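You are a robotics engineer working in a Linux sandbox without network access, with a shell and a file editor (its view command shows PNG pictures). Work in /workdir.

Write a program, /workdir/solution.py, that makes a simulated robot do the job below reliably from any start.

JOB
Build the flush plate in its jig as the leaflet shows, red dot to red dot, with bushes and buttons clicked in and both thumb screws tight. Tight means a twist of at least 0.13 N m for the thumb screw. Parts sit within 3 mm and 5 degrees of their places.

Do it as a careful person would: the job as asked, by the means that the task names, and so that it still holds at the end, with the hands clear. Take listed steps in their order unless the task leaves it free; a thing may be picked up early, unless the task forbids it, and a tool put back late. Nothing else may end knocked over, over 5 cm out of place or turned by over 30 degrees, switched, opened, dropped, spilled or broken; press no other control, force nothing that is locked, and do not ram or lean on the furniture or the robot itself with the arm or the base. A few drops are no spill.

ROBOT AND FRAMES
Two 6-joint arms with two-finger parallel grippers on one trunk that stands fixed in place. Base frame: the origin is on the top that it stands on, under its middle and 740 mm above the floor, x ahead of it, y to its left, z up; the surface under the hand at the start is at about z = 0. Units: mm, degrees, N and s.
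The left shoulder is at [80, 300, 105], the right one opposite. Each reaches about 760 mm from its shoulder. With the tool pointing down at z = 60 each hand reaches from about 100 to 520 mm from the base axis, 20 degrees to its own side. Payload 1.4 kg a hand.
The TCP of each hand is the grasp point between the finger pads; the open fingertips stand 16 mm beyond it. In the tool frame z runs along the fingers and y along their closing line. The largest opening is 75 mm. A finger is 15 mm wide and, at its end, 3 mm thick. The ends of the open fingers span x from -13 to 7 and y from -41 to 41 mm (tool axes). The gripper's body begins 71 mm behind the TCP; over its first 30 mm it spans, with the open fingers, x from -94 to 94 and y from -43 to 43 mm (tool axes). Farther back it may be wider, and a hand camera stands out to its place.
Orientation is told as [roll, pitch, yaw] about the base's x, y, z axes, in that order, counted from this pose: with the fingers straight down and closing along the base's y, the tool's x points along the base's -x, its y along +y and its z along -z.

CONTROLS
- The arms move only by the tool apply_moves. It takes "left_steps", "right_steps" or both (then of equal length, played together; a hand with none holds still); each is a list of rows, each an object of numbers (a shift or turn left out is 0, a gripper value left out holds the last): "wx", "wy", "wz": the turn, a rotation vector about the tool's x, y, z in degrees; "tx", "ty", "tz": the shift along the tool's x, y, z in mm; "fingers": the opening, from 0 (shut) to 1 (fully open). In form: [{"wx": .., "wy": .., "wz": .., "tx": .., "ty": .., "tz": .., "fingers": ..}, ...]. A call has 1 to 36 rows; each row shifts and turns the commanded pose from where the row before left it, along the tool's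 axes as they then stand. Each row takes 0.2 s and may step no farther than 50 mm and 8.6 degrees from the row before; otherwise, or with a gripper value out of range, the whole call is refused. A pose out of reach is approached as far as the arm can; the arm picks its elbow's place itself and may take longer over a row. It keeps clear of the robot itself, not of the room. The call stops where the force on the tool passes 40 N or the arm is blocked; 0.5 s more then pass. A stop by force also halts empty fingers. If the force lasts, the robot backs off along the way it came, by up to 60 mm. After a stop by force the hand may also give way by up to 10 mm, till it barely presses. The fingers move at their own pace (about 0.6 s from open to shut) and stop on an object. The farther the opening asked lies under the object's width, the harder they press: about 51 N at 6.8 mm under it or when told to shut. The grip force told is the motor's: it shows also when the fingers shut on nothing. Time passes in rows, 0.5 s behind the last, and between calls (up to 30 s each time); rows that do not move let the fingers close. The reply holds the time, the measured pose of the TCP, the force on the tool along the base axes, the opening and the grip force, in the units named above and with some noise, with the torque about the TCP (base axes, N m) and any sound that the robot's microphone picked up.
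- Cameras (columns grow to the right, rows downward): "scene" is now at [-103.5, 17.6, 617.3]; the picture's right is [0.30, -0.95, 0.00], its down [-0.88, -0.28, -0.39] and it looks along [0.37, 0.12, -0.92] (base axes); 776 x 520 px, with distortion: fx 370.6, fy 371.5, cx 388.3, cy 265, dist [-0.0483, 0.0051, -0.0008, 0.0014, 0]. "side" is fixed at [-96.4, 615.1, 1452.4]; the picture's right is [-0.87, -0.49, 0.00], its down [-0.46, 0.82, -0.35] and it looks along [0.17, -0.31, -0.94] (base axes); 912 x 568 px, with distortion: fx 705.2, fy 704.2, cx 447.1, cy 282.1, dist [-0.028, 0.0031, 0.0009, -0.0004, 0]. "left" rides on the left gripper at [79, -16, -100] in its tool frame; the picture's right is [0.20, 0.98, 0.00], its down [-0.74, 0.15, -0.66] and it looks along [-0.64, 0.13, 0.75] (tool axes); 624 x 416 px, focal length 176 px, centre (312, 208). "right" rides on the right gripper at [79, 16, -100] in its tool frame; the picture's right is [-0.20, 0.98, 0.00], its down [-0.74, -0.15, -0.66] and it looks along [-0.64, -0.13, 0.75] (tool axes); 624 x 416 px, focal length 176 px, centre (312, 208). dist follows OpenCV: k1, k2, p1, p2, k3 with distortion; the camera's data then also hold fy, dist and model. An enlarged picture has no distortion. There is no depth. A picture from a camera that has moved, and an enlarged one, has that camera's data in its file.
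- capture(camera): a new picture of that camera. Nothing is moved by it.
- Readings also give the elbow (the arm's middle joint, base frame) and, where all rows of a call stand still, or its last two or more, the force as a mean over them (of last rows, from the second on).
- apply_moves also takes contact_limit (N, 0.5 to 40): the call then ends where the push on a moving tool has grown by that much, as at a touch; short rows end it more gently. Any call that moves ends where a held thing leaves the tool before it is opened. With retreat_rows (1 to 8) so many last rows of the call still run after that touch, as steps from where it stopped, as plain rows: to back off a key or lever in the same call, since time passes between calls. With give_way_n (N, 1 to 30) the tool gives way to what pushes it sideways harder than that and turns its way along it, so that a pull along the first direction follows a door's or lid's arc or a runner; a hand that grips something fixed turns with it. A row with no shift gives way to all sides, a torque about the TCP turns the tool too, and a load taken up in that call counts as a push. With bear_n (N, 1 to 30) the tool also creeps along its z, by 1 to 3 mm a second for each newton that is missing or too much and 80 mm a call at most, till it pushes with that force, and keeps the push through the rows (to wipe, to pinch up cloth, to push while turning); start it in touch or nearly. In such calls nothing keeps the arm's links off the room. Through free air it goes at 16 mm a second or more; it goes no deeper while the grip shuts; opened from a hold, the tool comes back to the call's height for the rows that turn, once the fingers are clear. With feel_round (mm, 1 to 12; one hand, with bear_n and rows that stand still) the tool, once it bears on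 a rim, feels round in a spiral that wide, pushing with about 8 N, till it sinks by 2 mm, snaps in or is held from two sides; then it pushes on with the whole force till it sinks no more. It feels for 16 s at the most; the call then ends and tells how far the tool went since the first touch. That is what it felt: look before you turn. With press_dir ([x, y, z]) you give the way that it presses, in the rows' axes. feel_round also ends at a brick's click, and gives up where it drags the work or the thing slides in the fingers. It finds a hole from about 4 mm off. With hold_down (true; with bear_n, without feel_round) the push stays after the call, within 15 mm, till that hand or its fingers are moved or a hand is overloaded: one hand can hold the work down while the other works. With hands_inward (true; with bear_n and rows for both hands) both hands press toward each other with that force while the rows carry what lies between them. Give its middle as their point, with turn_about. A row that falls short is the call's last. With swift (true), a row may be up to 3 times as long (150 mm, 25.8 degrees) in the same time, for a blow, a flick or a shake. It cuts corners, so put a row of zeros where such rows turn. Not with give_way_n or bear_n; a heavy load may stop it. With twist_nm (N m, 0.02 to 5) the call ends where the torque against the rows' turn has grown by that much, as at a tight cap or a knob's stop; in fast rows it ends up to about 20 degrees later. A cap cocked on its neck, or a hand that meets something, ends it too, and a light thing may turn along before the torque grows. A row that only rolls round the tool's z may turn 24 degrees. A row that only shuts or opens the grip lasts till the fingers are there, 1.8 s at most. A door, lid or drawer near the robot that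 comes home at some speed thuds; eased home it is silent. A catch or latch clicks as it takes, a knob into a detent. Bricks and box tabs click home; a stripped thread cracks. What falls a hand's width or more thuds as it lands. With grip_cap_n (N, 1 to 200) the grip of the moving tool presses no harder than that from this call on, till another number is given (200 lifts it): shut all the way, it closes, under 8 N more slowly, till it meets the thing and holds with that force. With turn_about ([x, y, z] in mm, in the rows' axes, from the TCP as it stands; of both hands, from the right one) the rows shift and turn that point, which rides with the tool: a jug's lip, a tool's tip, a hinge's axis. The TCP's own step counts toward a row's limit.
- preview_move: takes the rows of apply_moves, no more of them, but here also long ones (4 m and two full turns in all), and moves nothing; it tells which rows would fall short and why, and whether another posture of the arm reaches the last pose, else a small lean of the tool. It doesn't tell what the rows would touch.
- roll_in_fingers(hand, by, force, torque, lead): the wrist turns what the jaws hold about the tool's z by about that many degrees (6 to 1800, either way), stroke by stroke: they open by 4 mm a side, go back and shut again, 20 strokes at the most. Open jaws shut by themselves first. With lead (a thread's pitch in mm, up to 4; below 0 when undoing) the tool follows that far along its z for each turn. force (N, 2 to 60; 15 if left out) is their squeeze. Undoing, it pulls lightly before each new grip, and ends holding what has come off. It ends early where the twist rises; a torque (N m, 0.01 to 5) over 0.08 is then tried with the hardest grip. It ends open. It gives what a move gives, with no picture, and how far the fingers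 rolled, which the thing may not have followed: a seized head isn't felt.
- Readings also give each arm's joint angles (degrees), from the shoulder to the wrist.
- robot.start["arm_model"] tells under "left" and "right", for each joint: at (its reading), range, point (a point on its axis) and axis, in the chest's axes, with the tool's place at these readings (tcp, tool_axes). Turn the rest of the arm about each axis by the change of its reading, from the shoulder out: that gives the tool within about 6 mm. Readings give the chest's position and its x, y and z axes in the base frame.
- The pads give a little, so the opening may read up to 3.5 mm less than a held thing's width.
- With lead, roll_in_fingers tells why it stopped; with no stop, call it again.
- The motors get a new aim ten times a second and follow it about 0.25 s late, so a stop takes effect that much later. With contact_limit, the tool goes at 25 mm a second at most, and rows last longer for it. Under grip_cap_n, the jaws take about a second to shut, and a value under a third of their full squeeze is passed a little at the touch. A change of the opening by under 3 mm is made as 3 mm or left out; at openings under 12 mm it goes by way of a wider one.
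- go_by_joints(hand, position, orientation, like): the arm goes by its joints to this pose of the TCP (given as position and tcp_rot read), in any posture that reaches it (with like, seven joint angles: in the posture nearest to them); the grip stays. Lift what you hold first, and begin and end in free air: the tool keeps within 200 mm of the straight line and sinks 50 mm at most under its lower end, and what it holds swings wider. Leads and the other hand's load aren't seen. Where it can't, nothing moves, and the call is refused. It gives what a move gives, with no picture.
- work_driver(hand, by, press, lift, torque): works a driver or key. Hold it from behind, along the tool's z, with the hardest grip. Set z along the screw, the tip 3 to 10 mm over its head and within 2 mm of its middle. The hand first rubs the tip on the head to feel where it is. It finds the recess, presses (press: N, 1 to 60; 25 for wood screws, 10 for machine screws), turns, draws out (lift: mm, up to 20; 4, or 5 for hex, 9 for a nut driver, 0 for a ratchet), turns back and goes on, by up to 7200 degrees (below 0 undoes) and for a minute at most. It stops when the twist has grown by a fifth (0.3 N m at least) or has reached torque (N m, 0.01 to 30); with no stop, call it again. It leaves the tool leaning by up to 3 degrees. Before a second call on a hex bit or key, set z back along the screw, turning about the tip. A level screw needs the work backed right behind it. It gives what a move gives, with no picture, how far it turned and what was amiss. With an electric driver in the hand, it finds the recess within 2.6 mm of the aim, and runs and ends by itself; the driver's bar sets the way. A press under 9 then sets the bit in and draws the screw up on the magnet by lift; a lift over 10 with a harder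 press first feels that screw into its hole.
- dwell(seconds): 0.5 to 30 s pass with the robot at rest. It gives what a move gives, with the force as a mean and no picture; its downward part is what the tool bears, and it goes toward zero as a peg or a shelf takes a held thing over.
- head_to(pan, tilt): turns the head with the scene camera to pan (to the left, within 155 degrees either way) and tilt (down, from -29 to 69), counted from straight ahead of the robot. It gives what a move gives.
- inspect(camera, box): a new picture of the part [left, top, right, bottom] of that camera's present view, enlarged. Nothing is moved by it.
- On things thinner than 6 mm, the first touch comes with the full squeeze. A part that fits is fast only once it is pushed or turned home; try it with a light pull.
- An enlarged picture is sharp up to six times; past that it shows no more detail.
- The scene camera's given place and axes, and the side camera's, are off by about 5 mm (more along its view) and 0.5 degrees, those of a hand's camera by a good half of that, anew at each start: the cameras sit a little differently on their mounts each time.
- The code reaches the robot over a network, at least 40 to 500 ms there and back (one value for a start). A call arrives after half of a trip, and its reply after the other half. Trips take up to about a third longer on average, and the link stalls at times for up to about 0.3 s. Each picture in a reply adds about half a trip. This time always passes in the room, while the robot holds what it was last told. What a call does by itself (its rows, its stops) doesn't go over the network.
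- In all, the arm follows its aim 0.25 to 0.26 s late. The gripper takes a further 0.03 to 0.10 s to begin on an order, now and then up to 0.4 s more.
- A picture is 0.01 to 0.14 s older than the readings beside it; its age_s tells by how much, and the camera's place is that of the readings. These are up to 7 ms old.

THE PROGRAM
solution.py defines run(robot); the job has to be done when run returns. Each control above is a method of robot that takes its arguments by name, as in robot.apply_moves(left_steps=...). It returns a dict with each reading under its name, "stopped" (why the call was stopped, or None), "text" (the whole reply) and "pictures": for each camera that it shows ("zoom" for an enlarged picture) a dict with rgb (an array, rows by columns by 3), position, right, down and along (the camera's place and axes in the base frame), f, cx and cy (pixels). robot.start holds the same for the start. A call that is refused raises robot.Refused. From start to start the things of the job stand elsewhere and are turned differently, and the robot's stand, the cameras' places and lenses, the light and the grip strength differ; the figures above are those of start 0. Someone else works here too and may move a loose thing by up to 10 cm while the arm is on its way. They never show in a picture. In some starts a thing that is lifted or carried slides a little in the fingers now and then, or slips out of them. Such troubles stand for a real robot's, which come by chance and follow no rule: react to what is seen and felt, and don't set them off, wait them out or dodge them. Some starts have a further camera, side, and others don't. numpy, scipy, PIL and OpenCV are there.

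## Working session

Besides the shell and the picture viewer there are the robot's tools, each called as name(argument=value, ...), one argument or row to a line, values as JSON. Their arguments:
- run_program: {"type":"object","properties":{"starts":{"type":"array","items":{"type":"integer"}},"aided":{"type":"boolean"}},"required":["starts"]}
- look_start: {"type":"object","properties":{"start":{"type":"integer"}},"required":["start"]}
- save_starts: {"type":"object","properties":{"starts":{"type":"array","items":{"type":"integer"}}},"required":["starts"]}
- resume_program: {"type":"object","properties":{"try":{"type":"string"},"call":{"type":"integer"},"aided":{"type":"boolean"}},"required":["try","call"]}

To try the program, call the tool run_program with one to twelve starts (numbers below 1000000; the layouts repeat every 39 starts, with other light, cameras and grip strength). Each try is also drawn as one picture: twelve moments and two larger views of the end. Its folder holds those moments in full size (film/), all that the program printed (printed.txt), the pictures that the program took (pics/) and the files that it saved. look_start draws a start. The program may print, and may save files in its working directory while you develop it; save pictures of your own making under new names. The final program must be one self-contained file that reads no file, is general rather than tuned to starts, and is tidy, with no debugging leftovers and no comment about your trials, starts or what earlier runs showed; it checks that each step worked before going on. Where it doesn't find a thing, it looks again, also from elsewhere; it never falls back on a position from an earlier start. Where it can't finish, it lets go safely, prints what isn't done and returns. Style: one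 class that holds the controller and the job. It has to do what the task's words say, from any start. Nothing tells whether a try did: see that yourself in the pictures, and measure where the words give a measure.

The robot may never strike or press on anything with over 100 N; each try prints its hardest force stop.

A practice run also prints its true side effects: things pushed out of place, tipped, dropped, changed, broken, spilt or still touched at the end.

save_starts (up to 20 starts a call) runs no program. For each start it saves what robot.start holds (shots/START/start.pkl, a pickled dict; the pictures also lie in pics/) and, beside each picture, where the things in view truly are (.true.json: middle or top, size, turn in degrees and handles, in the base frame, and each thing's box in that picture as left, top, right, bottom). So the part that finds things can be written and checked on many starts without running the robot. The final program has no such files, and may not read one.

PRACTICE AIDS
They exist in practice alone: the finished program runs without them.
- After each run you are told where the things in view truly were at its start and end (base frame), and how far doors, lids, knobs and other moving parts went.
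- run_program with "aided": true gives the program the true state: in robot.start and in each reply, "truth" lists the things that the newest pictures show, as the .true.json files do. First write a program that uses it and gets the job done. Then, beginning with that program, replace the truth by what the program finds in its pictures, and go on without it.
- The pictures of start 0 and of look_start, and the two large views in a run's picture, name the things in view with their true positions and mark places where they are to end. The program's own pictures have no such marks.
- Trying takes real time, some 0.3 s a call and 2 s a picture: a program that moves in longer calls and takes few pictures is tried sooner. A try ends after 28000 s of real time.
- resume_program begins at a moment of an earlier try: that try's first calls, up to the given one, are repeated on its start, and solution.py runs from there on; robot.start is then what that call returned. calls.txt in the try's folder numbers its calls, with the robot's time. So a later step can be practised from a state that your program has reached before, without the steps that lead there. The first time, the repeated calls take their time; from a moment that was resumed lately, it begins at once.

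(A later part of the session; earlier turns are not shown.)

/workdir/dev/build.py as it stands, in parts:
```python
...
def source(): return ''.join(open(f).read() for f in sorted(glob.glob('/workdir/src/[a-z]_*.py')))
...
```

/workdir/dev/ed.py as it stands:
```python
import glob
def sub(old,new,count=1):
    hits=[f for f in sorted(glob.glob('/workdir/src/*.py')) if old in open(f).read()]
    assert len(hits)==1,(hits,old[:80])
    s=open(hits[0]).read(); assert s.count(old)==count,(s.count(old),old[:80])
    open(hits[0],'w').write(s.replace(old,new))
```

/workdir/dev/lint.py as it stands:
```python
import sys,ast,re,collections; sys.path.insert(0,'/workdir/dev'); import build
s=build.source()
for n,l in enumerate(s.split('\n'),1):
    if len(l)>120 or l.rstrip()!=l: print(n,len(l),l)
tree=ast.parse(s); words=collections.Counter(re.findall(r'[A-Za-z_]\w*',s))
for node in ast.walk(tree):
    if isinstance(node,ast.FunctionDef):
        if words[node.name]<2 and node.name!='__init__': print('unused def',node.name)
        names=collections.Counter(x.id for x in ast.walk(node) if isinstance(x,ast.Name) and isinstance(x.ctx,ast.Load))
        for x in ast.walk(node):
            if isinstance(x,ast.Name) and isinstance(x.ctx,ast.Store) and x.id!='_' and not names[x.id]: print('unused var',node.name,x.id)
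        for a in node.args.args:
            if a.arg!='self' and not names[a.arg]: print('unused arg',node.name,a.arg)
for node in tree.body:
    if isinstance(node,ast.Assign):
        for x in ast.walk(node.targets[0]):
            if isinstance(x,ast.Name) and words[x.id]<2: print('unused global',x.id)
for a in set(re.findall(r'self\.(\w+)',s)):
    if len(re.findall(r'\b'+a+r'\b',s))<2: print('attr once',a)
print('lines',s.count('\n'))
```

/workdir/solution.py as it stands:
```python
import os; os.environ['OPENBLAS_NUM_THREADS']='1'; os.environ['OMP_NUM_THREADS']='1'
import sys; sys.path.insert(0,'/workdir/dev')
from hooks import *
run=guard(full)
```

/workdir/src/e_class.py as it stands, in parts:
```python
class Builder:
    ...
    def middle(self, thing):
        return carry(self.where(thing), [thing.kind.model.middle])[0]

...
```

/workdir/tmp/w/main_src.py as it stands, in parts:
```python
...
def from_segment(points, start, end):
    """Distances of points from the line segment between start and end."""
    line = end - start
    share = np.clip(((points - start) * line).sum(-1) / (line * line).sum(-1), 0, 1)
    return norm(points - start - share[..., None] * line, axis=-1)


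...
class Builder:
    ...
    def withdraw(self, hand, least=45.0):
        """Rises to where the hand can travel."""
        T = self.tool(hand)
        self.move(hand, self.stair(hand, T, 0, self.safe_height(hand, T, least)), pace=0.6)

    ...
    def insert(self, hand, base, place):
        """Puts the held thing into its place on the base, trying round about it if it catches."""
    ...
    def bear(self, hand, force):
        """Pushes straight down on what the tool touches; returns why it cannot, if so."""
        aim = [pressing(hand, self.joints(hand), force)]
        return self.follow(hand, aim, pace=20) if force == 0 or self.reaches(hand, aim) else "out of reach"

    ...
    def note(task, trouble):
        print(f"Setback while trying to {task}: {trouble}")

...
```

```bash
cd /workdir && rm -rf tmp/src_bak8 && cp -r src tmp/src_bak8 && cat > tmp/w/e8.py <<'EOF'
import sys; sys.path.insert(0,'/workdir/dev')
from ed import sub
sub('''from functools import cache
''','''from contextlib import suppress
from functools import cache
''')
sub('''                self.bear(hand, 0)
                self.withdraw(hand, 20)
''','''                self.bear(hand, 0)
                with suppress(RuntimeError):
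                    self.withdraw(hand, 20)
''')
sub('ARM_RADII = (45, 42, 42, 50, 55, 45, 40, 40)','ARM_RADII = (48, 47, 45, 50, 55, 45, 40, 40)')
sub('''        handy += norm(spots - self.middle(thing), axis=1) / 800 + 0.2 * self.random.random(len(spots))
''','''        handy += norm(spots - self.middle(thing), axis=1) / 800 + 0.2 * self.random.random(len(spots))
        handy += np.maximum(200 - from_segment(spots, *MAST * (1, 1, 0)), 0) / 100
''')
sub('''            except (RuntimeError, self.robot.Refused) as trouble:
                self.note(task, trouble)''','''            except Exception as trouble:
                self.note(task, trouble)''')
sub('''            except (RuntimeError, self.robot.Refused) as trouble:
                self.note("clear the hands", trouble)''','''            except Exception as trouble:
                self.note("clear the hands", trouble)''')
EOF
python3 tmp/w/e8.py && python3 dev/lint.py; cat src/e_class.py
```

```text
lines 2052
class Builder:
    """The controller and the job. Whatever goes wrong in a step raises RuntimeError, and is tried again."""

    def __init__(self, robot):
        self.robot, self.reply = robot, robot.start
        names = ["jig", "rack"] + [name for stage in LEAFLET for name, _, _ in stage]
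        self.things = [SimpleNamespace(name=name, kind=KINDS[name], T=None, hand=None, base=None, built=False,
                                       block=n, width=0.0, peg=None, tried={hand: [] for hand in HANDS})
                       for n, name in enumerate(names)]
        for spring, peg in zip(self.missing("spring"), RACK_PEGS):
            spring.peg = shift(*peg, RACK_TOP)
        self.jig, self.rack, self.frame, self.plate = map(self.first, ("jig", "rack", "frame", "plate"))
        self.stages = [[SimpleNamespace(name=name, base=self.first(base), place=place, thing=None, fast=False)
                        for name, base, place in stage] for stage in LEAFLET]
        self.surveyed, self.reviewed = False, True
        # The filter has six numbers for each thing, for each camera's mount, for each arm's root,
        # for the lasting offsets of its joints and for the slack in them.
        doubts = {thing.block: (0,) * 6 for thing in self.things}
        doubts["guess"] = (0,) * 6
        doubts["mount", "scene"] = (4, 4, 6, 0.5, 0.5, 0.5)
        for hand in HANDS:
            doubts["mount", hand] = (2.5, 2.5, 2.5, 0.25, 0.25, 0.25)
            doubts["root", hand] = (1.5, 1.5, 2.5, 0.4, 0.9, 0.1)
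            doubts["offset", hand] = (0.7, 0.7, 0.7, 3.0, 2.2, 2.7)
            doubts["slack", hand] = SLACK
        self.blocks = {key: slice(6 * n, 6 * n + 6) for n, key in enumerate(doubts)}
        self.P = np.diag(np.concatenate(list(doubts.values())) ** 2)
        for hand in HANDS:
            self.tie_root(hand)
        self.root = dict(ROOT)
        self.offset = {hand: np.zeros(6) for hand in HANDS}
        self.slack = {hand: np.zeros(6) for hand in HANDS}
        self.lead = {hand: np.zeros(6) for hand in HANDS}
        self.mount = {camera: np.eye(4) for camera in (*HANDS, "scene")}
        self.casts = {camera: colour_cast(robot.start["pictures"][camera]["rgb"]) for camera in self.mount}
        self.lenses = {camera: view_of(robot.start["pictures"][camera], camera, self.casts[camera])
                       for camera in self.mount}
        self.brackets = {hand: inv(self.reading(hand)) @ self.lenses[hand].given for hand in HANDS}
        self.last_seen_at = {hand: self.joints(hand) for hand in HANDS}
        self.rest = dict(self.last_seen_at)
        self.calibrated, self.clicked, self.suspects, self.leniency = set(), False, [], 0.0
        self.bodies = {hand: body_points(hand) for hand in HANDS}
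        self.green = np.zeros((len(ROOM_Y), len(ROOM_X)), bool)
        self.not_green = self.green.copy()
        self.searched = np.zeros(self.green.shape, np.float32)
        self.table = self.bare = self.walls = self.room = self.ahead = self.heights = None
        self.random = np.random.default_rng(1)

    def tie_root(self, hand):
        """The readings are shifted so that the joints' offsets turn the tool at home, but hardly move it."""
        frames = frames_of(ROOT[hand], HOME)
        anchor, tie, root = shift(*frames[6][:3, 3]), np.eye(len(self.P)), self.blocks["root", hand]
        tie[root, root] = adjoint(inv(ROOT[hand]) @ anchor)
        tie[root, self.blocks["offset", hand]] = -tie[root, root][:, :3] @ swings_of(frames, anchor)[:3]
        self.P = tie @ self.P @ tie.T

    # Where the robot and the things are

    def reading(self, hand):
        roll, pitch, yaw = self.reply[hand + "_tcp_rot"]
        return shift(*self.reply[hand + "_position"]) @ about(Z, yaw) @ about(Y, pitch) @ about(X, roll) @ DOWN

    def error(self, hand):
        return self.offset[hand] + self.slack[hand]

    def joints(self, hand):
        return joints_for(ROOT[hand], self.reading(hand)) + self.error(hand)

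    def frames(self, hand, joints):
        return frames_of(self.root[hand], joints)

    def posture(self, hand, T):
        return joints_for(self.root[hand], T)

    def tool(self, hand):
        return self.frames(hand, self.joints(hand))[6]

    def opening(self, hand):
        return self.reply[hand + "_grip_width"]

    def where(self, thing):
        return self.tool(thing.hand) @ thing.T if thing.hand else thing.T

    def middle(self, thing):
        return carry(self.where(thing), [thing.kind.model.middle])[0]

    def first(self, name):
        return next(thing for thing in self.things if thing.name == name)

    def known(self):
        return [thing for thing in self.things if thing.T is not None]

    def missing(self, name):
        return [thing for thing in self.things if thing.name == name and thing.T is None]

    def held(self, hand):
        return next((thing for thing in self.things if thing.hand == hand), None)

    def eye(self, view):
        if view.camera == "scene":
            return view.given @ self.mount["scene"]
        return self.tool(view.camera) @ self.brackets[view.camera] @ self.mount[view.camera]

    def assume(self, thing, T, doubt, hand=None, base=None):
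        """Starts a thing's estimate afresh, in the frame of the hand that holds it or the base that bears it."""
        thing.T, thing.hand, thing.base = base.T @ T if base else T, hand, base
        block, back = self.blocks[thing.block], np.kron(np.eye(2), T[:3, :3].T)
        tie = np.zeros((6, len(self.P)))
        if base:
            tie[:, self.blocks[base.block]] = adjoint(inv(T))
        self.P[block] = tie @ self.P
        self.P[:, block] = self.P @ tie.T
        self.P[block, block] += back @ np.diag(np.square(doubt)) @ back.T

    def loosen(self, thing, doubt):
        """Allows for a thing having shifted, together with what it bears."""
        spread, back = np.zeros((len(self.P), 6)), np.kron(np.eye(2), thing.T[:3, :3].T)
        for other in self.known():
            if other is thing or other.base is thing:
                spread[self.blocks[other.block]] = adjoint(inv(other.T) @ thing.T) @ back * doubt
        self.P = self.P + spread @ spread.T

    # Looking and listening

    def hear(self, reply):
        """A part snaps as it clicks home, and pops as it comes out again."""
        sounds = reply.get("heard", "")
        self.clicked = (self.clicked or "snap" in sounds) and "pop" not in sounds
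        return reply

    def look(self, camera, centre=None, radius=0.0):
        """Takes a picture: the whole view, or a ball about the centre enlarged."""
        if centre is None:
            picture = self.hear(self.robot.capture(camera=camera))["pictures"][camera]
        else:
            lens = self.lenses[camera]
            lens.eye = self.eye(lens)
            pixels = np.clip(project(lens, capsule(centre, centre, radius)), 0, lens.size)
            share = np.clip((np.ptp(pixels, axis=0) / lens.size).max(), 1 / 6, 1)
            corner = np.clip((pixels.min(0) + pixels.max(0) - share * lens.size) / 2, 0, (1 - share) * lens.size)
            part = np.r_[corner, corner + share * lens.size].round().tolist()
            picture = self.hear(self.robot.inspect(camera=camera, box=part))["pictures"]["zoom"]
        view = view_of(picture, camera, self.casts[camera])
        if centre is None:
            self.lenses[camera] = view
        for hand in HANDS:
            self.forget_slack(hand)
        view.eye = self.eye(view)
        return view

    def forget_slack(self, hand):
        """The farther an arm has moved since its last picture, the less is known of its slack."""
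        joints, block = self.joints(hand), self.blocks["slack", hand]
        kept = 0.97 * np.exp(-np.abs(joints - self.last_seen_at[hand]).max() / 25)
        self.last_seen_at[hand] = joints
        self.slack[hand] = kept * self.slack[hand]
        self.P[block] *= kept
        self.P[:, block] *= kept
        self.P[block, block] += (1 - kept ** 2) * np.diag(np.square(SLACK))

    def robot_solids(self, camera):
        solids = [capsule(MAST[0], 0.8 * MAST[1], 36), lathe([(56, 0), (56, 35)], sides=12)]
        for hand in HANDS:
            arm, fingers = arm_solids(hand, self.joints(hand) - self.offset[hand]), fingers_of(self.opening(hand))
            if hand != camera:
                fingers = [np.vstack([capsule(p, p, 10) for p in np.vstack(fingers[n::2])]) for n in (0, 1)]
            solids += [carry(self.tool(hand), solid) for solid in fingers]
            solids += arm[:3] if hand == camera else arm
        return solids

    def blockers(self, view, thing, T):
        """The hulls that may hide a part of the thing, if it is at T."""
        centre, reach = carry(T, [thing.kind.model.middle])[0], thing.kind.model.radius

        def in_line(corners):
            middle = corners.mean(0)
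            return from_segment(middle, view.eye[:3, 3], centre) < reach + norm(corners - middle, axis=1).max()

        hulls = [planes_of(solid) - (0, 0, 0, 0.8) for solid in self.robot_solids(view.camera) if in_line(solid)]
        for other in self.known():
            if other is not thing:
                place, model = self.where(other), other.kind.model
                hulls += [hull @ inv(place) + (0, 0, 0, 0.4) for solid, hull in zip(model.solids, model.hulls)
                          if in_line(carry(place, solid))]
        return hulls

    def covered(self, view, above, skip=None):
        """The pixels that show the robot, or a known thing that stands higher than above."""
        solids = self.robot_solids(view.camera)
        for thing in self.known():
            if thing is not skip:
                solids += [s for s in (carry(self.where(thing), s) for s in thing.kind.model.solids)
                           if s[:, Z].max() > above]
        mask = np.zeros(view.size[::-1], np.uint8)
        for solid in solids:
            paint(mask, view, solid, 2)
        return mask > 0

    def match(self, view, thing, reach=5.0):
        """Fits a thing to a picture within what the filter allows, and changes nothing."""
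        view.eye, T = self.eye(view), self.where(thing)
        H = np.zeros((6, len(self.P)))
        H[:, self.blocks[thing.block]] = np.eye(6)
        H[:, self.blocks["mount", view.camera]] = -adjoint(inv(T) @ view.eye)
        for hand in HANDS:
            sign = (hand == thing.hand) - (hand == view.camera)
            swings = sign * swings_of(self.frames(hand, self.joints(hand)), T)
            H[:, self.blocks["offset", hand]] = H[:, self.blocks["slack", hand]] = swings
            H[:, self.blocks["root", hand]] = sign * adjoint(inv(T) @ self.root[hand])
        ray = (inv(T) @ view.eye)[:3, 3]
        noise = np.diag(np.square(PICTURE_NOISE) * (norm(ray) / 150) ** np.repeat((2, 0), 3))
        noise[:3, :3] += np.outer(ray, ray) * DEPTH_DOUBT ** 2 * (not thing.kind.bulky)
        fit = fit_edges(view, thing.kind.model, T, H @ self.P @ H.T + noise, self.blockers(view, thing, T), reach)
        fit.gain = self.P @ H.T @ inv(fit.basis)
        return fit

    def learn(self, fit):
        change = fit.gain @ fit.x
        self.P = self.P - fit.gain @ (np.eye(6) - fit.covariance) @ fit.gain.T
        for thing in self.known():
            thing.T = thing.T @ from_twist(change[self.blocks[thing.block]])
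        for camera in self.mount:
            self.mount[camera] = self.mount[camera] @ from_twist(change[self.blocks["mount", camera]])
        for hand in HANDS:
            self.root[hand] = self.root[hand] @ from_twist(change[self.blocks["root", hand]])
            self.offset[hand] = self.offset[hand] + change[self.blocks["offset", hand]]
            self.slack[hand] = self.slack[hand] + change[self.blocks["slack", hand]]

    def observe(self, view, thing, reach=5.0):
        """Updates the filter if the picture shows the thing about where it should be."""
        fit = self.match(view, thing, reach)
        if thing.hand:
            steady = self.P
            self.loosen(thing, SLIP)
            slid = self.match(view, thing, 8)
            fit, self.P = (slid, self.P) if slid.support > fit.support + 0.08 or fit.x @ fit.x > 40 else (fit, steady)
        if fit.support < thing.kind.support - 0.12 * (thing.built or bool(thing.hand)) or fit.x @ fit.x > 60:
            return False
        self.learn(fit)
        return True

    def take_bearings(self, hand, reach=5.0):
        view = self.look(hand)
        marks = [thing for thing in self.known() if thing.name in ("jig", "rack") or thing.built]
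        view.marks = [self.observe(view, thing, reach) for thing in marks
                      if thing.kind.bulky and norm(self.middle(thing) - view.eye[:3, 3]) < 600]
        return view

    def calibrate(self, hand):
        """Finds the camera's place from the fingers, and the joints' offsets from the jig and the rack."""
        marks = [thing for thing in (self.jig, self.rack) if thing.T is not None]
        if not marks:
            raise RuntimeError("neither the jig nor the rack has been found")
        mark = min(marks, key=lambda thing: norm(self.middle(thing) - BASE[hand]))
        seen = 0
        for roll in (0, 65, -65, 30, -30, 90, -90):
            self.travel(hand, self.viewpoint(hand, self.middle(mark), roll), FULL_OPENING)
            if roll == 0:
                self.sight_fingers(hand)
            seen += any(self.take_bearings(hand, 20).marks)
            if seen == 3:
                self.calibrated.add(hand)
                return
        raise RuntimeError(f"the {hand} camera does not find the jig")

    def sight_fingers(self, hand):
        model = model_of(fingers_of(self.opening(hand))[:6], step=1.5)
        model.edges = model.edges[(np.abs(model.edges[:, 5]) > 0.05) | (model.edges[:, Z] > 10)]
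        view, T = self.look(hand, self.tool(hand)[:3, 3], 42), self.tool(hand)
        H = np.zeros((6, len(self.P)))
        H[:, self.blocks["mount", hand]] = -adjoint(inv(T) @ view.eye)
        fit = fit_edges(view, model, T, H @ self.P @ H.T + np.diag(np.square(PICTURE_NOISE)), (), 5)
        fit.gain = self.P @ H.T @ inv(fit.basis)
        if fit.support > 0.55:
            self.learn(fit)

    # Finding things

    def chart(self, view):
        """Maps the table, the distance from the walls, and the room left by these and by the leaflet."""
        pixels = project(view, level_grid(ROOM_X, ROOM_Y, 0))
        in_view = sample(~self.covered(view, np.inf), pixels) > 0.99
        green = sample(coloured(view, "table"), pixels) > 0.5
        self.green |= in_view & green
        self.not_green |= in_view & ~green
        patches = cv2.morphologyEx(np.uint8(self.green), cv2.MORPH_OPEN, disc(20))
        _, labels, stats, _ = cv2.connectedComponentsWithStats(patches)
        corners = cv2.boxPoints(cv2.minAreaRect(cv2.findNonZero(patches * (stats[labels, 4] > 600))))
        self.table, free = np.zeros((2, *patches.shape), np.uint8)
        fill(self.table, corners, 1)
        for a, b in zip(corners, np.roll(corners, 1, 0)):
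            outward = (a + b) / 2 - corners.mean(0)
            if outward[X] < -0.3 * norm(outward):
                fill(free, np.vstack([corners, corners + 2 * outward]), 1)
        free |= self.table
        tall = self.outline_tall(np.uint8(self.not_green & (patches == 0)))
        self.walls, self.room = (CELL * cv2.distanceTransform(mask, cv2.DIST_L2, 5)
                                 for mask in (free, free & ~(tall & cv2.erode(self.table, disc(70)))))
        self.bare = cv2.erode(self.table & ~tall, disc(10)) & cv2.erode(self.table, disc(30))
        across = min(corners[1] - corners[0], corners[2] - corners[1], key=norm)
        self.ahead = np.r_[across, 0] / norm(across) * np.sign(across[X])

    def outline_tall(self, solid):
        """The wide patches of a map that no thing accounts for. A part seen in one is a picture in the leaflet."""
        def erase(thing):
            fill(solid, (carry(self.where(thing), thing.kind.model.corners)[:, :2] - CORNER) / CELL, 0, 4)

        for thing in self.known():
            if thing.kind.bulky:
                erase(thing)
        tall = cv2.morphologyEx(solid, cv2.MORPH_OPEN, disc(190))
        for thing in self.known():
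            if read_map(tall, self.middle(thing), CELL) and not thing.hand:
                thing.T = None
            else:
                erase(thing)
        for within in [cv2.morphologyEx(solid, cv2.MORPH_OPEN, disc(100))] * 4 + [solid] * 2:
            tall = cv2.dilate(tall, disc(20)) & within
        return tall

    def hints(self, view, names):
        """Places on the table where something of these kinds' colour and size shows, likeliest first."""
        size, colour = min(KINDS[name].model.radius for name in names), KINDS[names[0]].colour
        cell = 2 if size < 30 else CELL
        grid = level_grid(np.arange(ROOM_X[0], ROOM_X[-1], cell), np.arange(ROOM_Y[0], ROOM_Y[-1], cell), 8)
        explained = np.uint8(self.covered(view, np.inf))
        for thing in self.known():
            solids = thing.kind.model.solids if thing.kind.colour == colour else []
            if colour == "grey" and thing is self.jig:
                solids = [lathe([(7, JIG_TOP)], x) for x in (-148.5, 148.5)] + thing.kind.model.solids[1:]
            for solid in solids:
                paint(explained, view, carry(self.where(thing), solid), 3)
        seen = sample(coloured(view, colour) & (explained == 0), project(view, grid))
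        if size < 30:
            moat = read_map(cv2.erode(self.bare, disc(40)) ^ cv2.erode(self.bare, disc(50)), grid, CELL)
            _, labels, stats, _ = cv2.connectedComponentsWithStats(np.uint8((seen > 0.5) & (moat == 0)))
            large = np.uint8((stats[labels, 2:4].max(-1) * cell > 75) & (labels > 0))
            seen[cv2.dilate(large, np.ones((5, 5))) > 0] = 0
        blob = cv2.GaussianBlur(seen, (0, 0), 0.3 * size / cell)
        tops = blob == cv2.dilate(blob, np.ones((int(1.5 * size / cell) | 1,) * 2))
        tops &= (blob > (0.2 if size < 30 else 0.4)) & self.in_range(view, grid)
        tops &= read_map(self.bare, grid, CELL) > 0
        return list(grid[tops][np.argsort(-blob[tops])])

    @staticmethod
    def in_range(view, points):
        """Which points a camera sees steeply enough."""
        return norm(points[..., :2] - view.eye[:2, 3], axis=-1) < 1.8 * view.eye[Z, 3]

    def stances(self, view, hint, kind):
        """The ways in which a part seen at the hint could stand on the surfaces there.

        Each is a point, the poses about it, and the height above which other things would hide the part.
        """
        if kind.bulky:
            return [(hint, rests_of(kind.rests, kind, 6), 3)]
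        holes = [carry(thing.T, [ring[:3]])[0] for thing in self.known() for ring in thing.kind.model.rings
                 if thing.kind.bulky and not thing.hand]
        ray, found = view.eye[:3, 3] - hint, []
        for level in (0, JIG_TOP, JIG_TOP + FLOOR, RACK_TOP, JIG_TOP + 16 + PLATE_TOP):
            point = hint + ray * (level + 8 - hint[Z]) / ray[Z]
            near, around = (read_map(self.heights[1], capsule(point, point, reach)) - float(level) for reach in (9, 22))
            if (np.abs(near) < 2).any():
                gap = near.min() < -8 or any(norm(point - (0, 0, 8) - hole) < 14 for hole in holes)
                rests = kind.rests + [np.eye(4)] if kind.hangs and gap else kind.rests
                found.append((point, shift(z=level) @ rests_of(rests, kind), level + 3))
            if kind.leans and (np.abs(around) < 2).any() and (around > 8).any():
                found.append((point, shift(z=level) @ rests_of(kind.leans, kind), np.inf))
        return found or [(hint, rests_of(kind.rests, kind), 3)]

    def recognise(self, view, hint, names):
        """The name and pose of whatever fits the picture best at the hint, if anything fits."""
        best, found, likeness = 0.0, (None, None), 0.0
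        self.map_heights(*[thing for thing in self.things if not thing.kind.bulky])
        options = [(name, *stance) for name in names for stance in self.stances(view, hint, KINDS[name])]
        for name, point, rests, above in options:
            kind = KINDS[name]
            evidence = np.where(self.covered(view, above), 0, 2 * coloured(view, kind.colour) - 1)
            for score, T in match_outline(view, evidence, kind, rests, point):
                likeness = max(likeness, score)
                guess = SimpleNamespace(kind=kind, block="guess")
                self.assume(guess, T, first_doubt(kind, T))
                fit = self.match(view, guess, 2 + kind.model.radius / 25)
                merit = (fit.support + score) / 2 * min(1, 1.8 * fit.seen) - 0.35 * self.lacks_dot(view, kind, fit.T)
                if merit > kind.merit - self.leniency and merit - kind.merit / 2 > best:
                    best = merit - kind.merit / 2
                    found = name, T @ from_twist((fit.gain @ fit.x)[self.blocks["guess"]])
        if not best and view.camera == "scene":
            self.suspects.append((likeness, names, hint))
        return found

    @staticmethod
    def lacks_dot(view, kind, T):
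        """From 0, if the kind has no red dot or it shows where it should, to 1."""
        if kind.dot is None:
            return 0.0
        tones = sample(view.tone, project(view, carry(T, lathe([(2, kind.dot[Z])], *kind.dot[:2], 8)))[None])[0]
        return np.clip((0.85 - (tones[:, 1] / (tones[:, 0] + 12)).max()) / 0.3, 0, 1)

    def search(self, view, groups=BIG + SMALL):
        """Looks closely at whatever in a wide view could be a missing thing."""
        for names in groups:
            size, tried = max(KINDS[name].model.radius for name in names), []
            gap = 12 + size / 6
            while any(map(self.missing, names)) and len(tried) < 8:
                view.eye = self.eye(view)
                hints = [hint for hint in self.hints(view, names) if all(norm(hint - old) > gap for old in tried)]
                if not hints:
                    break
                tried.append(hints[0])
                close = self.look(view.camera, hints[0], 1.5 * size + 10) if size < 100 else view
                name, T = self.recognise(close, hints[0], names)
                twins = [thing for thing in self.known() if thing.name == name
                         and norm(self.middle(thing) - carry(T, [thing.kind.model.middle])[0]) < 16]
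                for thing in (twins or self.missing(name))[:1]:
                    if thing.built or thing.hand:
                        continue
                    self.assume(thing, T, first_doubt(thing.kind, T))
                    if size >= 100:
                        close = self.look(view.camera, self.middle(thing), thing.kind.model.radius + 10)
                    if not self.observe(close, thing):
                        thing.T = None
                    elif thing.kind.bulky:
                        self.make_room(thing)
        grid = level_grid(ROOM_X, ROOM_Y, 0)
        self.searched += sample(~self.covered(view, 0), project(view, grid)) * self.in_range(view, grid)

    def make_room(self, found):
        """Forgets the parts that were seen where a bulky thing turns out to stand; the rack bears the springs."""
        self.map_heights(*[thing for thing in self.things if thing is not found])
        for thing in self.known():
            middle = self.middle(thing)
            if not (thing.kind.bulky or thing.built or thing.hand) and self.headroom(middle[None], 3) < 0:
                thing.T = None
        for spring in self.missing("spring") if found is self.rack else ():
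            if spring.peg is not None:
                self.assume(spring, spring.peg, resting(spring.kind, 1, 0.1), base=found)

    def scan(self, groups):
        """Searches with the head's camera."""
        for pan in (0, 50, -50):
            self.reply = self.robot.head_to(pan=pan, tilt=58)
            view = self.look("scene")
            self.chart(view)
            for mark in (self.jig, self.rack):
                if mark.T is not None:
                    self.observe(view, mark)
            self.search(view, groups)

    def explore(self, anywhere):
        """Searches with a hand's camera where the head saw something unclear, or has seen least."""
        self.map_heights()
        grid = level_grid(ROOM_X, ROOM_Y, 0)
        bare = (read_map(self.heights[10], grid) == 0) & (self.table > 0) & (self.room > 40) & (reach_to(grid) < 700)
        point = grid.reshape(-1, 3)[cv2.GaussianBlur(bare * np.exp(-2 * self.searched), (0, 0), 40 / CELL).argmax()]
        suspects = [entry for entry in self.suspects if any(map(self.missing, entry[1]))]
        if suspects and not anywhere:
            point = max(suspects, key=lambda entry: entry[0])[2]
        self.suspects = [entry for entry in suspects if norm(entry[2] - point) > 60]
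        self.searched[norm(grid - point, axis=-1) < 60] += 1
        hand = nearer_hand(point)
        self.make_ready(hand)
        self.travel(hand, self.viewpoint(hand, point, 0, 45, -45, 90, -90), FULL_OPENING)
        self.search(self.take_bearings(hand))
```

```bash
cd /workdir && cat src/c_parts.py src/d_vision.py
```

```text
# The parts. In the frame's axes x runs from the large compartment, by the red dot, to the small one.

JIG_TOP, RACK_TOP, FLOOR, PLATE_TOP = 18.0, 30.0, 4.0, 14.0
PEGS = list(product((-14, 40), (-18, 18)))
RACK_PEGS = [(x, 24) for x in (-100, -60, -20, 20)]


def jig_model():
    solids = [box(-160, 160, -80, 80, 0, JIG_TOP)]
    stop = [(out, JIG_TOP + up) for out, up in ((0, 0), (0, 7), (4, 11), (12, 11), (12, 0))]
    for a, b in product((-1, 1), repeat=2):
        solids.append(np.array([(100 * a + d, b * (50.6 + out), z) for d in (-12, 12) for out, z in stop]))
        solids.append(np.array([(a * (130.6 + out), 30 * b + d, z) for d in (-9, 9) for out, z in stop]))
    return model_of(solids, [(62, 0, JIG_TOP, 9), (-62, 0, JIG_TOP, 9), (-60, -66, JIG_TOP, 5.4)])


def rack_model():
    holes = [(-100 + 40 * n, -24, RACK_TOP, 6.6 if n < 2 else 3.7) for n in range(6)]
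    pegs = [lathe([(4.3, RACK_TOP), (4.3, RACK_TOP + 11), (2.2, RACK_TOP + 15)], x, y, 12) for x, y in RACK_PEGS]
    model = model_of([box(-125, 125, -48, 48, 0, RACK_TOP)] + pegs, holes, 3)
    model.edges = model.edges[model.edges[:, Z] <= RACK_TOP]
    return model


def frame_model():
    solids = [box(-130, 130, -50, 50, 0, FLOOR), box(13.5, 20.5, -46, 46, 0, 22)]
    solids += [lathe([(4.3, 0), (4.3, 15), (2.2, 19)], x, y, 16) for x, y in PEGS]
    rings = [(-60, -34, FLOOR, 5)]
    for a in (-1, 1):
        solids += [box(-130, 130, 46 * a, 50 * a, 0, 22), box(126 * a, 130 * a, -46, 46, 0, 22),
                   box(94.6 * a, 98.6 * a, -26, 26, 0, 22), lathe([(8, 0), (8, 22)], 114 * a)]
        rings += [(62 * a, 0, FLOOR, 6.5), (114 * a, 0, 22, 3.2)]
        for b in (-1, 1):
            solids.append(box(78 * a, 92 * a, 7 * b, 12 * b, 0, 25))
            prong = ((3, 25), (3, 30), (5.7, 33), (7, 33), (7, 25))
            solids += [np.array([(85 * a + c * out, b * y, z) for y in (7, 12) for out, z in prong]) for c in (-1, 1)]
    return model_of(solids, rings, 3)


def plate_model():
    solids = [box(-135, -98, -30, 30, 6, 14), box(12, 22, -30, 30, 6, 14), box(98, 135, -30, 30, 6, 14)]
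    for a in (-1, 1):
        solids += [box(-135, 135, 30 * a, 51 * a, 6, 14), box(-135, 135, 51 * a, 55 * a, 0, 14),
                   box(131 * a, 135 * a, -51, 51, 0, 14)]
    return model_of(solids, [(114, 0, 14, 3.7), (-114, 0, 14, 3.7)])


def grasps_of(points, headings, width, tilts, depths, cost=0.0):
    """Tool poses in a part's frame that pinch it at a point, so far above the finger tips.

    The tool closes level, across the heading, and tilts about its closing line.
    """
    grasps = []
    for point, heading, tilt, depth, side in product(points, headings, tilts, depths, (0.5, 3.0)):
        T = shift(*point) @ about(Z, heading) @ DOWN @ about(Y, tilt) @ shift(-side, 0, depth - FINGER_TIP)
        grasps.append(SimpleNamespace(T=T, width=width, cost=cost + 0.2 * (max(depths) - depth) + 0.1 * side))
    return grasps


def pierces(points, model):
    return any(((points @ hull[:, :3].T + hull[:, 3]).max(1) < 0).any() for hull in model.hulls)


def set_down(model, T):
    """The pose T, shifted so that the model stands on the origin."""
    return shift(*-carry(T, [model.middle])[0, :2], -carry(T, model.corners)[:, Z].min()) @ T


def kind_of(model, colour, rests, grasps=(), spins=1, entry=0, early=0, squeeze=30, support=0.45, merit=0.66,
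            hangs=False, leans=(), dot=None, mirror=None):
    """A kind of part.

    rests: the ways it can lie on a level surface; spins: its symmetry about z;
    entry: how far it goes straight down into its place; early: how far above
    its place it may be let go; squeeze: the grip in N; support: the share of
    its edges that a picture of it shows at least; merit: how well a picture
    has to fit it to be recognised; hangs: whether it can hang by its head in a
    hole or on an edge; leans: the tilts at which it may lean on an edge; dot: where its
    red dot is; mirror: its top face, if that mirrors the table when it lies.
    """
    grasps = [g for g in grasps if not pierces(carry(g.T @ shift(z=1.5), finger_points(g.width + 1.5)), model)]
    rests, leans = [set_down(model, T) for T in rests], [set_down(model, about(Y, tilt)) for tilt in leans]
    return SimpleNamespace(model=model, colour=colour, rests=rests, spins=about(Z, np.arange(0, 360, 360 / spins)),
                           grasps=np.array([g.T for g in grasps]), widths=np.array([g.width for g in grasps]),
                           costs=np.array([g.cost for g in grasps]), entry=entry, early=early, squeeze=squeeze,
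                           support=support, merit=merit, hangs=hangs, leans=leans, dot=dot, mirror=mirror,
                           bulky=model.radius > 100)


def all_kinds():
    up, over, lying = np.eye(4), about(Y, 180), about(Y, 90)
    some, any_tilt = np.arange(-45, 46, 7.5), np.arange(-180, 180, 7.5)
    across, along = (0, 180), (90, 270)
    bush = model_of([lathe([(8.96, 0.05), (8.96, 9.93)]), lathe([(4.6, -8), (6, -5), (6, 0)])], [(0, 0, 8.5, 3.5)], 1.5)
    bush.hulls[0] = planes_of(lathe([(9, 0), (9, 8.5)]))
    rod = model_of([lathe([(6.92, 0.1), (6.92, 8.85)]), lathe([(1.4, -26), (3, -23), (3, 0)], sides=16)], step=1.5)
    screw = model_of([lathe([(11.1, 0), (11.1, 10.4), (10.7, 11.3), (9.9, 12)]),
                      lathe([(1.4, -18), (3, -16), (3, 0)], sides=16)], step=1.5)
    spring = model_of([lathe([(5.8, 0), (6.3, 1.2), (6.3, 29.4)])], [(0, 0, 29.6, 5)], 1.5)
    pins = carry(about(X, 90), lathe([(2.3, -12), (2.3, 12)], sides=16))
    rocker = model_of([box(-33.1, 4.7, -5.9, 5.9, -4.42, 4.4), pins], step=1.5)
    kinds = {
        "jig": kind_of(jig_model(), "wood", [up], dot=(-60, -66, JIG_TOP)),
        "rack": kind_of(rack_model(), "wood", [up]),
        "frame": kind_of(frame_model(), "grey", [up],
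                         grasps_of([(17, 0, 16)], along, 7, some, (7,))
                         + grasps_of([(-3, -48, 16), (-3, 48, 16)], across, 4, some, (6,), 3),
                         entry=12, squeeze=60, dot=(-60, -34, FLOOR)),
        "plate": kind_of(plate_model(), "grey", [up],
                         grasps_of([(17, 0, 10)], along, 10, some, (5,))
                         + grasps_of(product((-35, 0, 17), (-42.5, 42.5), (9,)), across, 25, some, (5,), 3),
                         entry=14, squeeze=60),
        "bush": kind_of(bush, "grey", [up, over, lying, about(Y, 64)],
                        grasps_of([(0, 0, 7.5)], (0,), 18, any_tilt, (3, 4)),
                        spins=24, entry=8, squeeze=60, hangs=True),
        "rocker": kind_of(rocker, "orange", [up],
                          grasps_of([(-21, 0, 2.5), (-26, 0, 2.5)], across, 12, some, (2, 3.5, 5))
                          + grasps_of([(-14.2, 0, 2.5)], along, 38, some, (2, 3.5, 5), 2), entry=8, merit=0.55),
        "spring": kind_of(spring, "grey", [up, lying], grasps_of([(0, 0, 26)], (0,), 14, any_tilt, (3.5, 5)),
                          spins=24, entry=15, early=5, squeeze=20, support=0.35),
        "screw": kind_of(screw, "grey", [lying, over],
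                         grasps_of([(0, 0, 6)], (0,), 22, any_tilt, (3.5, 5.5))
                         + grasps_of([(0, 0, -9), (0, 0, -12)], (0,), 6, any_tilt, (3.5,), 1.5),
                         spins=24, entry=12, early=4, support=0.35, merit=0.53, hangs=True, leans=(35, 55),
                         mirror=lathe([(10, 12)])),
    }
    for colour in ("blue", "green"):
        kinds[colour + " rod"] = kind_of(
            rod, colour, [about(Y, 80), over],
            grasps_of([(0, 0, 4.5)], (0,), 14, any_tilt, (2.5, 3.5, 5))
            + grasps_of([(0, 0, -9)], (0,), 6, any_tilt, (2, 3.5), 1.5),
            spins=24, entry=26, early=12, merit=0.55, hangs=True, leans=(35, 55))
    for size, half in (("large", 54.1), ("small", 37.1)):
        kinds[size + " button"] = kind_of(
            model_of([box(-half, half, -29.1, 29.1, 0.2, 15.7)], step=3), "grey", [up],
            grasps_of([(0, 0, 13)], (0,), 59, some, (3, 4.5)),
            spins=2, entry=11.5, early=2, squeeze=40, support=0.56)
    return kinds


def rests_of(rests, kind, step=10):
    """These poses of a part at the origin, turned in steps of so many degrees."""
    poses = []
    for rest in rests:
        period = 360 / len(kind.spins) if abs(rest[Z, Z]) > 0.9 else 360
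        poses += list(about(Z, np.arange(0, period if period > 90 else 1, step)) @ rest)
    return poses


def resting(kind, sideways=50.0, turn=30.0):
    """The doubt of a part's pose on a level surface."""
    tilt = np.degrees(0.4 / kind.model.radius)
    return sideways, sideways, 0.3, tilt, tilt, turn


def first_doubt(kind, T):
    """The doubt of a part that has just been found at T, where it may be leaning on something."""
    return (50, 50, 1.5, 10, 10, 30) if 0.4 < T[Z, Z] < 0.95 else resting(kind)


KINDS = all_kinds()
# Kinds that look alike from afar are told apart together, the big ones first.
BIG = (("jig", "rack"), ("frame", "plate", "large button", "small button"))
SMALL = (("rocker",), ("blue rod",), ("green rod",), ("bush", "screw", "spring"))
# The leaflet's stages: in each, the parts, what they go into, and their places there.
LEAFLET = ([("frame", "jig", shift(z=JIG_TOP))],
           [("bush", "frame", shift(x, 0, FLOOR)) for x in (-62, 62)],
           [("blue rod", "frame", shift(-62, 0, FLOOR + 10)), ("green rod", "frame", shift(62, 0, FLOOR + 10))],
           [("rocker", "frame", about(Z, turn) @ shift(85, 0, 27.5)) for turn in (180, 0)],
           [("spring", "frame", shift(x, y, FLOOR)) for x, y in PEGS],
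           [("plate", "frame", shift(z=16))],
           [("screw", "plate", shift(x, 0, PLATE_TOP + 6)) for x in (-114, 114)],
           [("large button", "plate", shift(-43, 0, 7)), ("small button", "plate", shift(60, 0, 7))])
# The parts that click home: the height of their top, and how far apart the fingers press on it.
CLICKS = {"bush": (10, 8), "large button": (16, 30), "small button": (16, 30)}

# The maps of the room, seen from above.
CELL = 5
ROOM_X, ROOM_Y = np.arange(-500, 1100, CELL), np.arange(-1300, 1300, CELL)
CORNER = np.array([ROOM_X[0], ROOM_Y[0]])


def read_map(grid, points, cell=1):
    """The values of a map of the room under the points."""
    at = np.rint(np.nan_to_num(points[..., :2] - CORNER) / cell).astype(int)
    return grid[np.clip(at[..., Y], 0, grid.shape[0] - 1), np.clip(at[..., X], 0, grid.shape[1] - 1)]


def disc(diameter):
    return cv2.getStructuringElement(cv2.MORPH_ELLIPSE, (diameter // CELL | 1,) * 2)


SLACK = (0.3, 0.3, 0.35, 0.5, 0.5, 0.5)
PICTURE_NOISE = (0.12, 0.12, 0.12, 0.05, 0.05, 0.05)
IN_HAND = (0.7, 0.3, 0.7, 1.2, 1.5, 1.2)
SLIDE = (0.3, 0.3, 0.3, 0.5, 0.5, 0.5)
SLIP = (3, 0.3, 3, 1, 8, 1)
NUDGE = (2, 2, 0, 0, 0, 0.7)
PLAY = (0.4, 0.4, 0, 0, 0, 0.15)
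DEPTH_DOUBT = 0.015
# The costs of laying a part down on the way, and of doing so where that is not known to help.
DETOUR, DEAD_END = 2.5, 15
LEAFLET_LEAN = 0.42
TWIST = 0.16
HOVER = 55
PECKS = ((0, 0), (2, 0), (-2, 0), (0, 1.5), (0, -1.5), (4, 0), (-4, 0), (2.5, 2), (-2.5, -2), (2.5, -2), (-2.5, 2))
PARKING = (62, 5)
# Pushing with the edges of both fingers or with the back of one: the opening, the tool's rolls,
# the share of the thing's height that the finger tips keep over the floor, and a cost.
PUSHERS = ((8, (0, 180), 0, 0), (0, (90, 270), 0, 0.5), (0, (90, 270), 0.6, 1.5))
FOLDED = np.array([0, -35, 120, 70, 0, 0], float)


# Pictures

# Typical logarithms of red over green and of blue over green.
COLOURS = dict(table=(-0.3, -0.13), grey=(-0.01, -0.03), wood=(0.17, -0.38), orange=(0.68, -0.78),
               red=(1.1, 0.0), blue=(-0.55, 0.45), green=(-0.72, -0.52))


def chroma_of(rgb):
    level = np.log(cv2.GaussianBlur(rgb.astype(np.float32), (0, 0), 0.8) + 8)
    return level[..., ::2] - level[..., 1:2]


def colour_cast(rgb):
    """How a camera tints its pictures, judged by the table."""
    off = (chroma_of(rgb) - COLOURS["table"]).reshape(-1, 2)
    cast = np.zeros(2)
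    for _ in range(3):
        near = off[norm(off - cast, axis=1) < 0.13]
        cast = np.median(near, axis=0) if len(near) > 2000 else cast
    return cast


def view_of(picture, camera, cast):
    """A picture with its lens, its given pose, its tones for edges and its colour classes."""
    u, _, vt = np.linalg.svd(np.c_[picture["right"], picture["down"], picture["along"]])
    rgb = picture["rgb"]
    mix = np.array([(0.3, 0.45, 0.25), (1.2, -1.2, 0), (0.5, 0.5, -1)], np.float32)
    hues = (np.array(list(COLOURS.values())) + cast).astype(np.float32)
    return SimpleNamespace(
        camera=camera, given=pose(picture["position"], u @ vt), size=np.array(rgb.shape[1::-1]),
        focus=np.array([picture["f"], picture.get("fy", picture["f"])]),
        centre=np.array([picture["cx"], picture["cy"]]) - 0.5, radial=picture.get("dist", (0, 0))[:2],
        tone=cv2.GaussianBlur(rgb.astype(np.float32), (0, 0), 0.6) @ mix.T,
        classes=(chroma_of(rgb) @ hues.T - (hues * hues).sum(1) / 2).argmax(2))


def coloured(view, colour):
    return view.classes == list(COLOURS).index(colour)


def project(view, points):
    """Pixel coordinates of points in the base frame."""
    local = (points - view.eye[:3, 3]) @ view.eye[:3, :3]
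    ray = np.clip(local[..., :2] / np.maximum(local[..., 2:], 1e-3), -20, 20)
    square = np.minimum((ray * ray).sum(-1, keepdims=True), 4)
    return view.centre + view.focus * ray * (1 + view.radial[0] * square + view.radial[1] * square ** 2)


def sample(image, pixels):
    pixels = pixels.astype(np.float32)
    return cv2.remap(np.asarray(image, np.float32), pixels[..., 0], pixels[..., 1], cv2.INTER_LINEAR)


def fill(image, points, value, margin=0):
    """Paints the convex hull of points (in pixels), widened by the margin."""
    outline = cv2.convexHull(np.round(points * 16).astype(np.int32))
    cv2.fillConvexPoly(image, outline, value, cv2.LINE_8, 4)
    if margin:
        cv2.polylines(image, [outline], True, value, round(2 * margin), cv2.LINE_8, 4)


def paint(mask, view, solid, margin):
    """Marks the pixels that show a solid, of which a part may lie behind the camera."""
    depth = (solid - view.eye[:3, 3]) @ view.eye[:3, Z] - 15
    front, behind = solid[depth > 0], solid[depth <= 0]
    share = depth[depth > 0, None] / (depth[depth > 0, None] - depth[depth <= 0])
    cut = front[:, None] + share[..., None] * (behind - front[:, None])
    if len(front):
        fill(mask, project(view, np.vstack([front, *cut])), 1, margin)


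def level_grid(xs, ys, z):
    return np.stack(np.broadcast_arrays(xs[None], ys[:, None], z), -1).astype(float)


def visible_edges(view, model, T, blockers):
    edges = model.edges
    eye = (inv(T) @ view.eye)[:3, 3]
    one, other = (((eye - edges[:, :3]) * edges[:, n:n + 3]).sum(1) > 0 for n in (6, 9))
    pixels = project(view, carry(T, edges[:, :3]))
    inside = ((pixels > 5) & (pixels < view.size - 6)).all(1)
    edges = edges[((one != other) | (one & (edges[:, 12] > 0))) & inside]
    edges = edges[~hidden(edges[:, :3], eye, model.hulls)]
    return edges[~hidden(carry(T, edges[:, :3]), view.eye[:3, 3], blockers)]


def edge_slopes(view, edges, T):
    """Each edge's pixel, its normal there, and how far a twist of the model moves it."""
    points = carry(T, edges[:, :3])
    pixels = project(view, points)
    along = project(view, points + 0.1 * edges[:, 3:6] @ T[:3, :3].T) - pixels
    across = along[:, ::-1] * (1, -1) / (norm(along, axis=1)[:, None] + 1e-9)
    slope = 100 * ((project(view, points + 0.01 * T[:3, :3].T[:, None]) - pixels) * across).sum(2).T
    return pixels, across, np.c_[slope, np.radians(np.cross(edges[:, :3], slope))]


def edge_peaks(view, pixels, across, span):
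    """The strength (0 to 1) and exact offset of the picture's edges along each normal."""
    line = pixels[:, None] + np.arange(-span - 2, span + 3)[:, None] * across[:, None]
    line = np.clip(line, 1.5, view.size - 2.5)
    strips = [sample(view.tone, line + n * across[:, None, ::-1] * (1, -1)) for n in (-1.5, 0, 1.5)]
    tone = sum(strips) / 3
    aslant = norm(strips[2] - strips[0], axis=2)[:, 1:-1] / 3
    step = np.maximum(norm(tone[:, 2:] - tone[:, :-2], axis=2) / 2 - 0.7 * aslant, 0)
    before, here, after = step[:, :-2], step[:, 1:-1], step[:, 2:]
    peak = (here > before) & (here >= after)
    offset = np.where(peak, (before - after) / np.minimum(2 * (before + after) - 4 * here, -1e-9), 0)
    contrast = (here / (tone[:, 2:-2, 0] + 12)) ** 2
    return peak * contrast / (contrast + 0.025 ** 2), np.arange(-span, span + 1) + offset


def search_edges(view, edges, T, basis, reach):
    """Tries random twists, ever finer, for the one that puts most edges on the picture's."""
    random = np.random.default_rng(0)
    edges = edges[random.permutation(len(edges))[:400]]
    pixels, across, slopes = edge_slopes(view, edges, T)
    slopes = slopes @ basis.T
    bounds = np.eye(6) + (basis / reach) @ (basis / reach).T
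    scatter = cholesky(inv(bounds))
    spread = np.sqrt(((slopes @ scatter) ** 2).sum(1).mean())
    span, blur = int(np.clip(3.5 * spread, 6, 110)), max(1.0, spread / 4)
    strength = edge_peaks(view, pixels, across, span)[0]
    weight = edges[:, 13] / edges[:, 13].sum()
    tries = np.vstack([np.zeros(6), random.normal(size=(1500, 6)) @ scatter.T])
    while True:
        soft = np.minimum(gaussian_filter1d(strength, blur, mode="constant") * blur * 2.5, 1)
        at = np.clip(np.rint(tries @ slopes.T).astype(int) + span, 0, 2 * span)
        score = soft[np.arange(len(edges)), at] @ weight - 0.004 * (tries @ bounds * tries).sum(1)
        best = tries[np.argsort(-score)[:12]]
        if blur <= 1:
            return best[0]
        scatter = cholesky(inv(slopes.T @ slopes * 6 / len(slopes) / blur ** 2 + 4 * bounds))
        tries = np.vstack([best, np.repeat(best, 50, 0) + random.normal(size=(600, 6)) @ scatter.T])
        blur = max(1.0, blur * 0.75)


def fit_edges(view, model, start, doubt, blockers, reach):
    """Fits a model to a picture, from a pose whose twist has the covariance doubt.

    The twist found (x) and its covariance are in units of the rows of basis;
    support is the share of the visible edges that the picture bears out.
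    """
    basis = cholesky(doubt).T
    fit = SimpleNamespace(T=start, basis=basis, x=np.zeros(6), covariance=np.eye(6), support=0.0, seen=0.0)
    edges = visible_edges(view, model, start, blockers)
    if len(edges) < 12:
        return fit
    swivel = min(np.degrees(reach / model.radius), 12)
    x = search_edges(view, edges, start, basis, np.repeat([reach, swivel], 3))
    edges = visible_edges(view, model, start @ from_twist(x @ basis), blockers)
    if len(edges) < 12:
        return fit
    for width in (3.0, 2.0, 1.4, 1.0):
        pixels, across, slopes = edge_slopes(view, edges, start @ from_twist(x @ basis))
        slopes = slopes @ basis.T
        strength, offsets = edge_peaks(view, pixels, across, 7)
        change = np.zeros(6)
        for _ in range(4):
            likely = strength * np.exp(-0.5 * ((offsets - (slopes @ change)[:, None]) / width) ** 2)
            miss = offsets[np.arange(len(edges)), likely.argmax(1)]
            weight = likely.max(1) * edges[:, 13]
            gain = slopes.T * weight * min(1, 60 / len(edges)) / (0.6 * width) ** 2
            information = gain @ slopes + np.eye(6)
            change = np.linalg.solve(information, gain @ miss - x)
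        x = x + change
    fit.T, fit.x, fit.covariance = start @ from_twist(x @ basis), x, inv(information)
    fit.support = weight.sum() / edges[:, 13].sum()
    fit.seen = edges[:, 13].sum() / max(visible_edges(view, model, fit.T, ())[:, 13].sum(), 1)
    return fit


def match_outline(view, evidence, kind, rests, around):
    """Slides the model's outline over the evidence (+1 for, -1 against), seen from above.

    Each rest is a pose at the origin; the best few are given, shifted to where
    they fit, with their scores (1 at most).
    """
    model = kind.model
    cell = max(0.7, model.radius / 36)
    half, slide = int(1.7 * model.radius / cell) + 6, int((0.8 * model.radius + 8) / cell) + 1
    steps = np.arange(-half - slide, half + slide + 1) * cell
    patch = sample(evidence, project(view, level_grid(around[0] + steps, around[1] + steps, around[2])))
    ray = view.eye[:3, 3] - around
    rim = cv2.getStructuringElement(cv2.MORPH_ELLIPSE, (9, 9))
    found = []

    def shadow(corners):
        return (corners[:, :2] - np.outer(corners[:, Z] - around[Z], ray[:2] / ray[Z])) / cell + half

    for rest in rests:
        inside = np.zeros((2 * half + 1,) * 2, np.uint8)
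        for solid in model.solids:
            fill(inside, shadow(carry(rest, solid)), 1)
        outside = cv2.dilate(inside, rim) - inside
        if kind.mirror is not None and rest[Z, Z] < 0.5 and rest[:3, Z] @ ray > 0:
            fill(inside, shadow(carry(rest, kind.mirror)), 0)
        template = (inside / inside.sum() - outside / outside.sum()) / 2
        _, score, _, at = cv2.minMaxLoc(cv2.matchTemplate(patch, template.astype(np.float32), cv2.TM_CCORR))
        found.append((score, shift(*(around[:2] + (np.array(at) - slide) * cell)) @ rest))
    found.sort(key=lambda entry: -entry[0])
    attitudes = {round(T[Z, Z]): (score, T) for score, T in found[:2:-1]}
    return [(score, T) for score, T in found[:3] + list(attitudes.values()) if score > max(0.2, found[0][0] - 0.15)]
```

```bash
cd /workdir && python3 -c "import sys;sys.path.insert(0,'dev');import build;open('solution.py','w').write(build.source())" && wc -l solution.py && python3 -c "
import ast;t=ast.parse(open('solution.py').read());print([n.name for n in t.body if isinstance(n,ast.ClassDef)])" && grep -n "open(\|print(\|truth\|import " solution.py && cp solution.py tmp/solution_v46.py
```

```text
2052 solution.py
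['Builder']
9:from contextlib import suppress
10:from functools import cache
11:from itertools import product
12:from types import SimpleNamespace
14:import cv2
15:import numpy as np
16:from numpy.linalg import cholesky, inv, norm
17:from scipy.ndimage import gaussian_filter1d
18:from scipy.spatial import ConvexHull
19:from scipy.spatial.transform import Rotation
1810:            print(f"The {thing.name} sits in its place and has been pressed hard, but no click was heard.")
2038:        print(f"Setback while trying to {task}: {trouble}")
2048:        print("Not done: " + ", ".join(jobs) if jobs else "The flush plate is built.")
```

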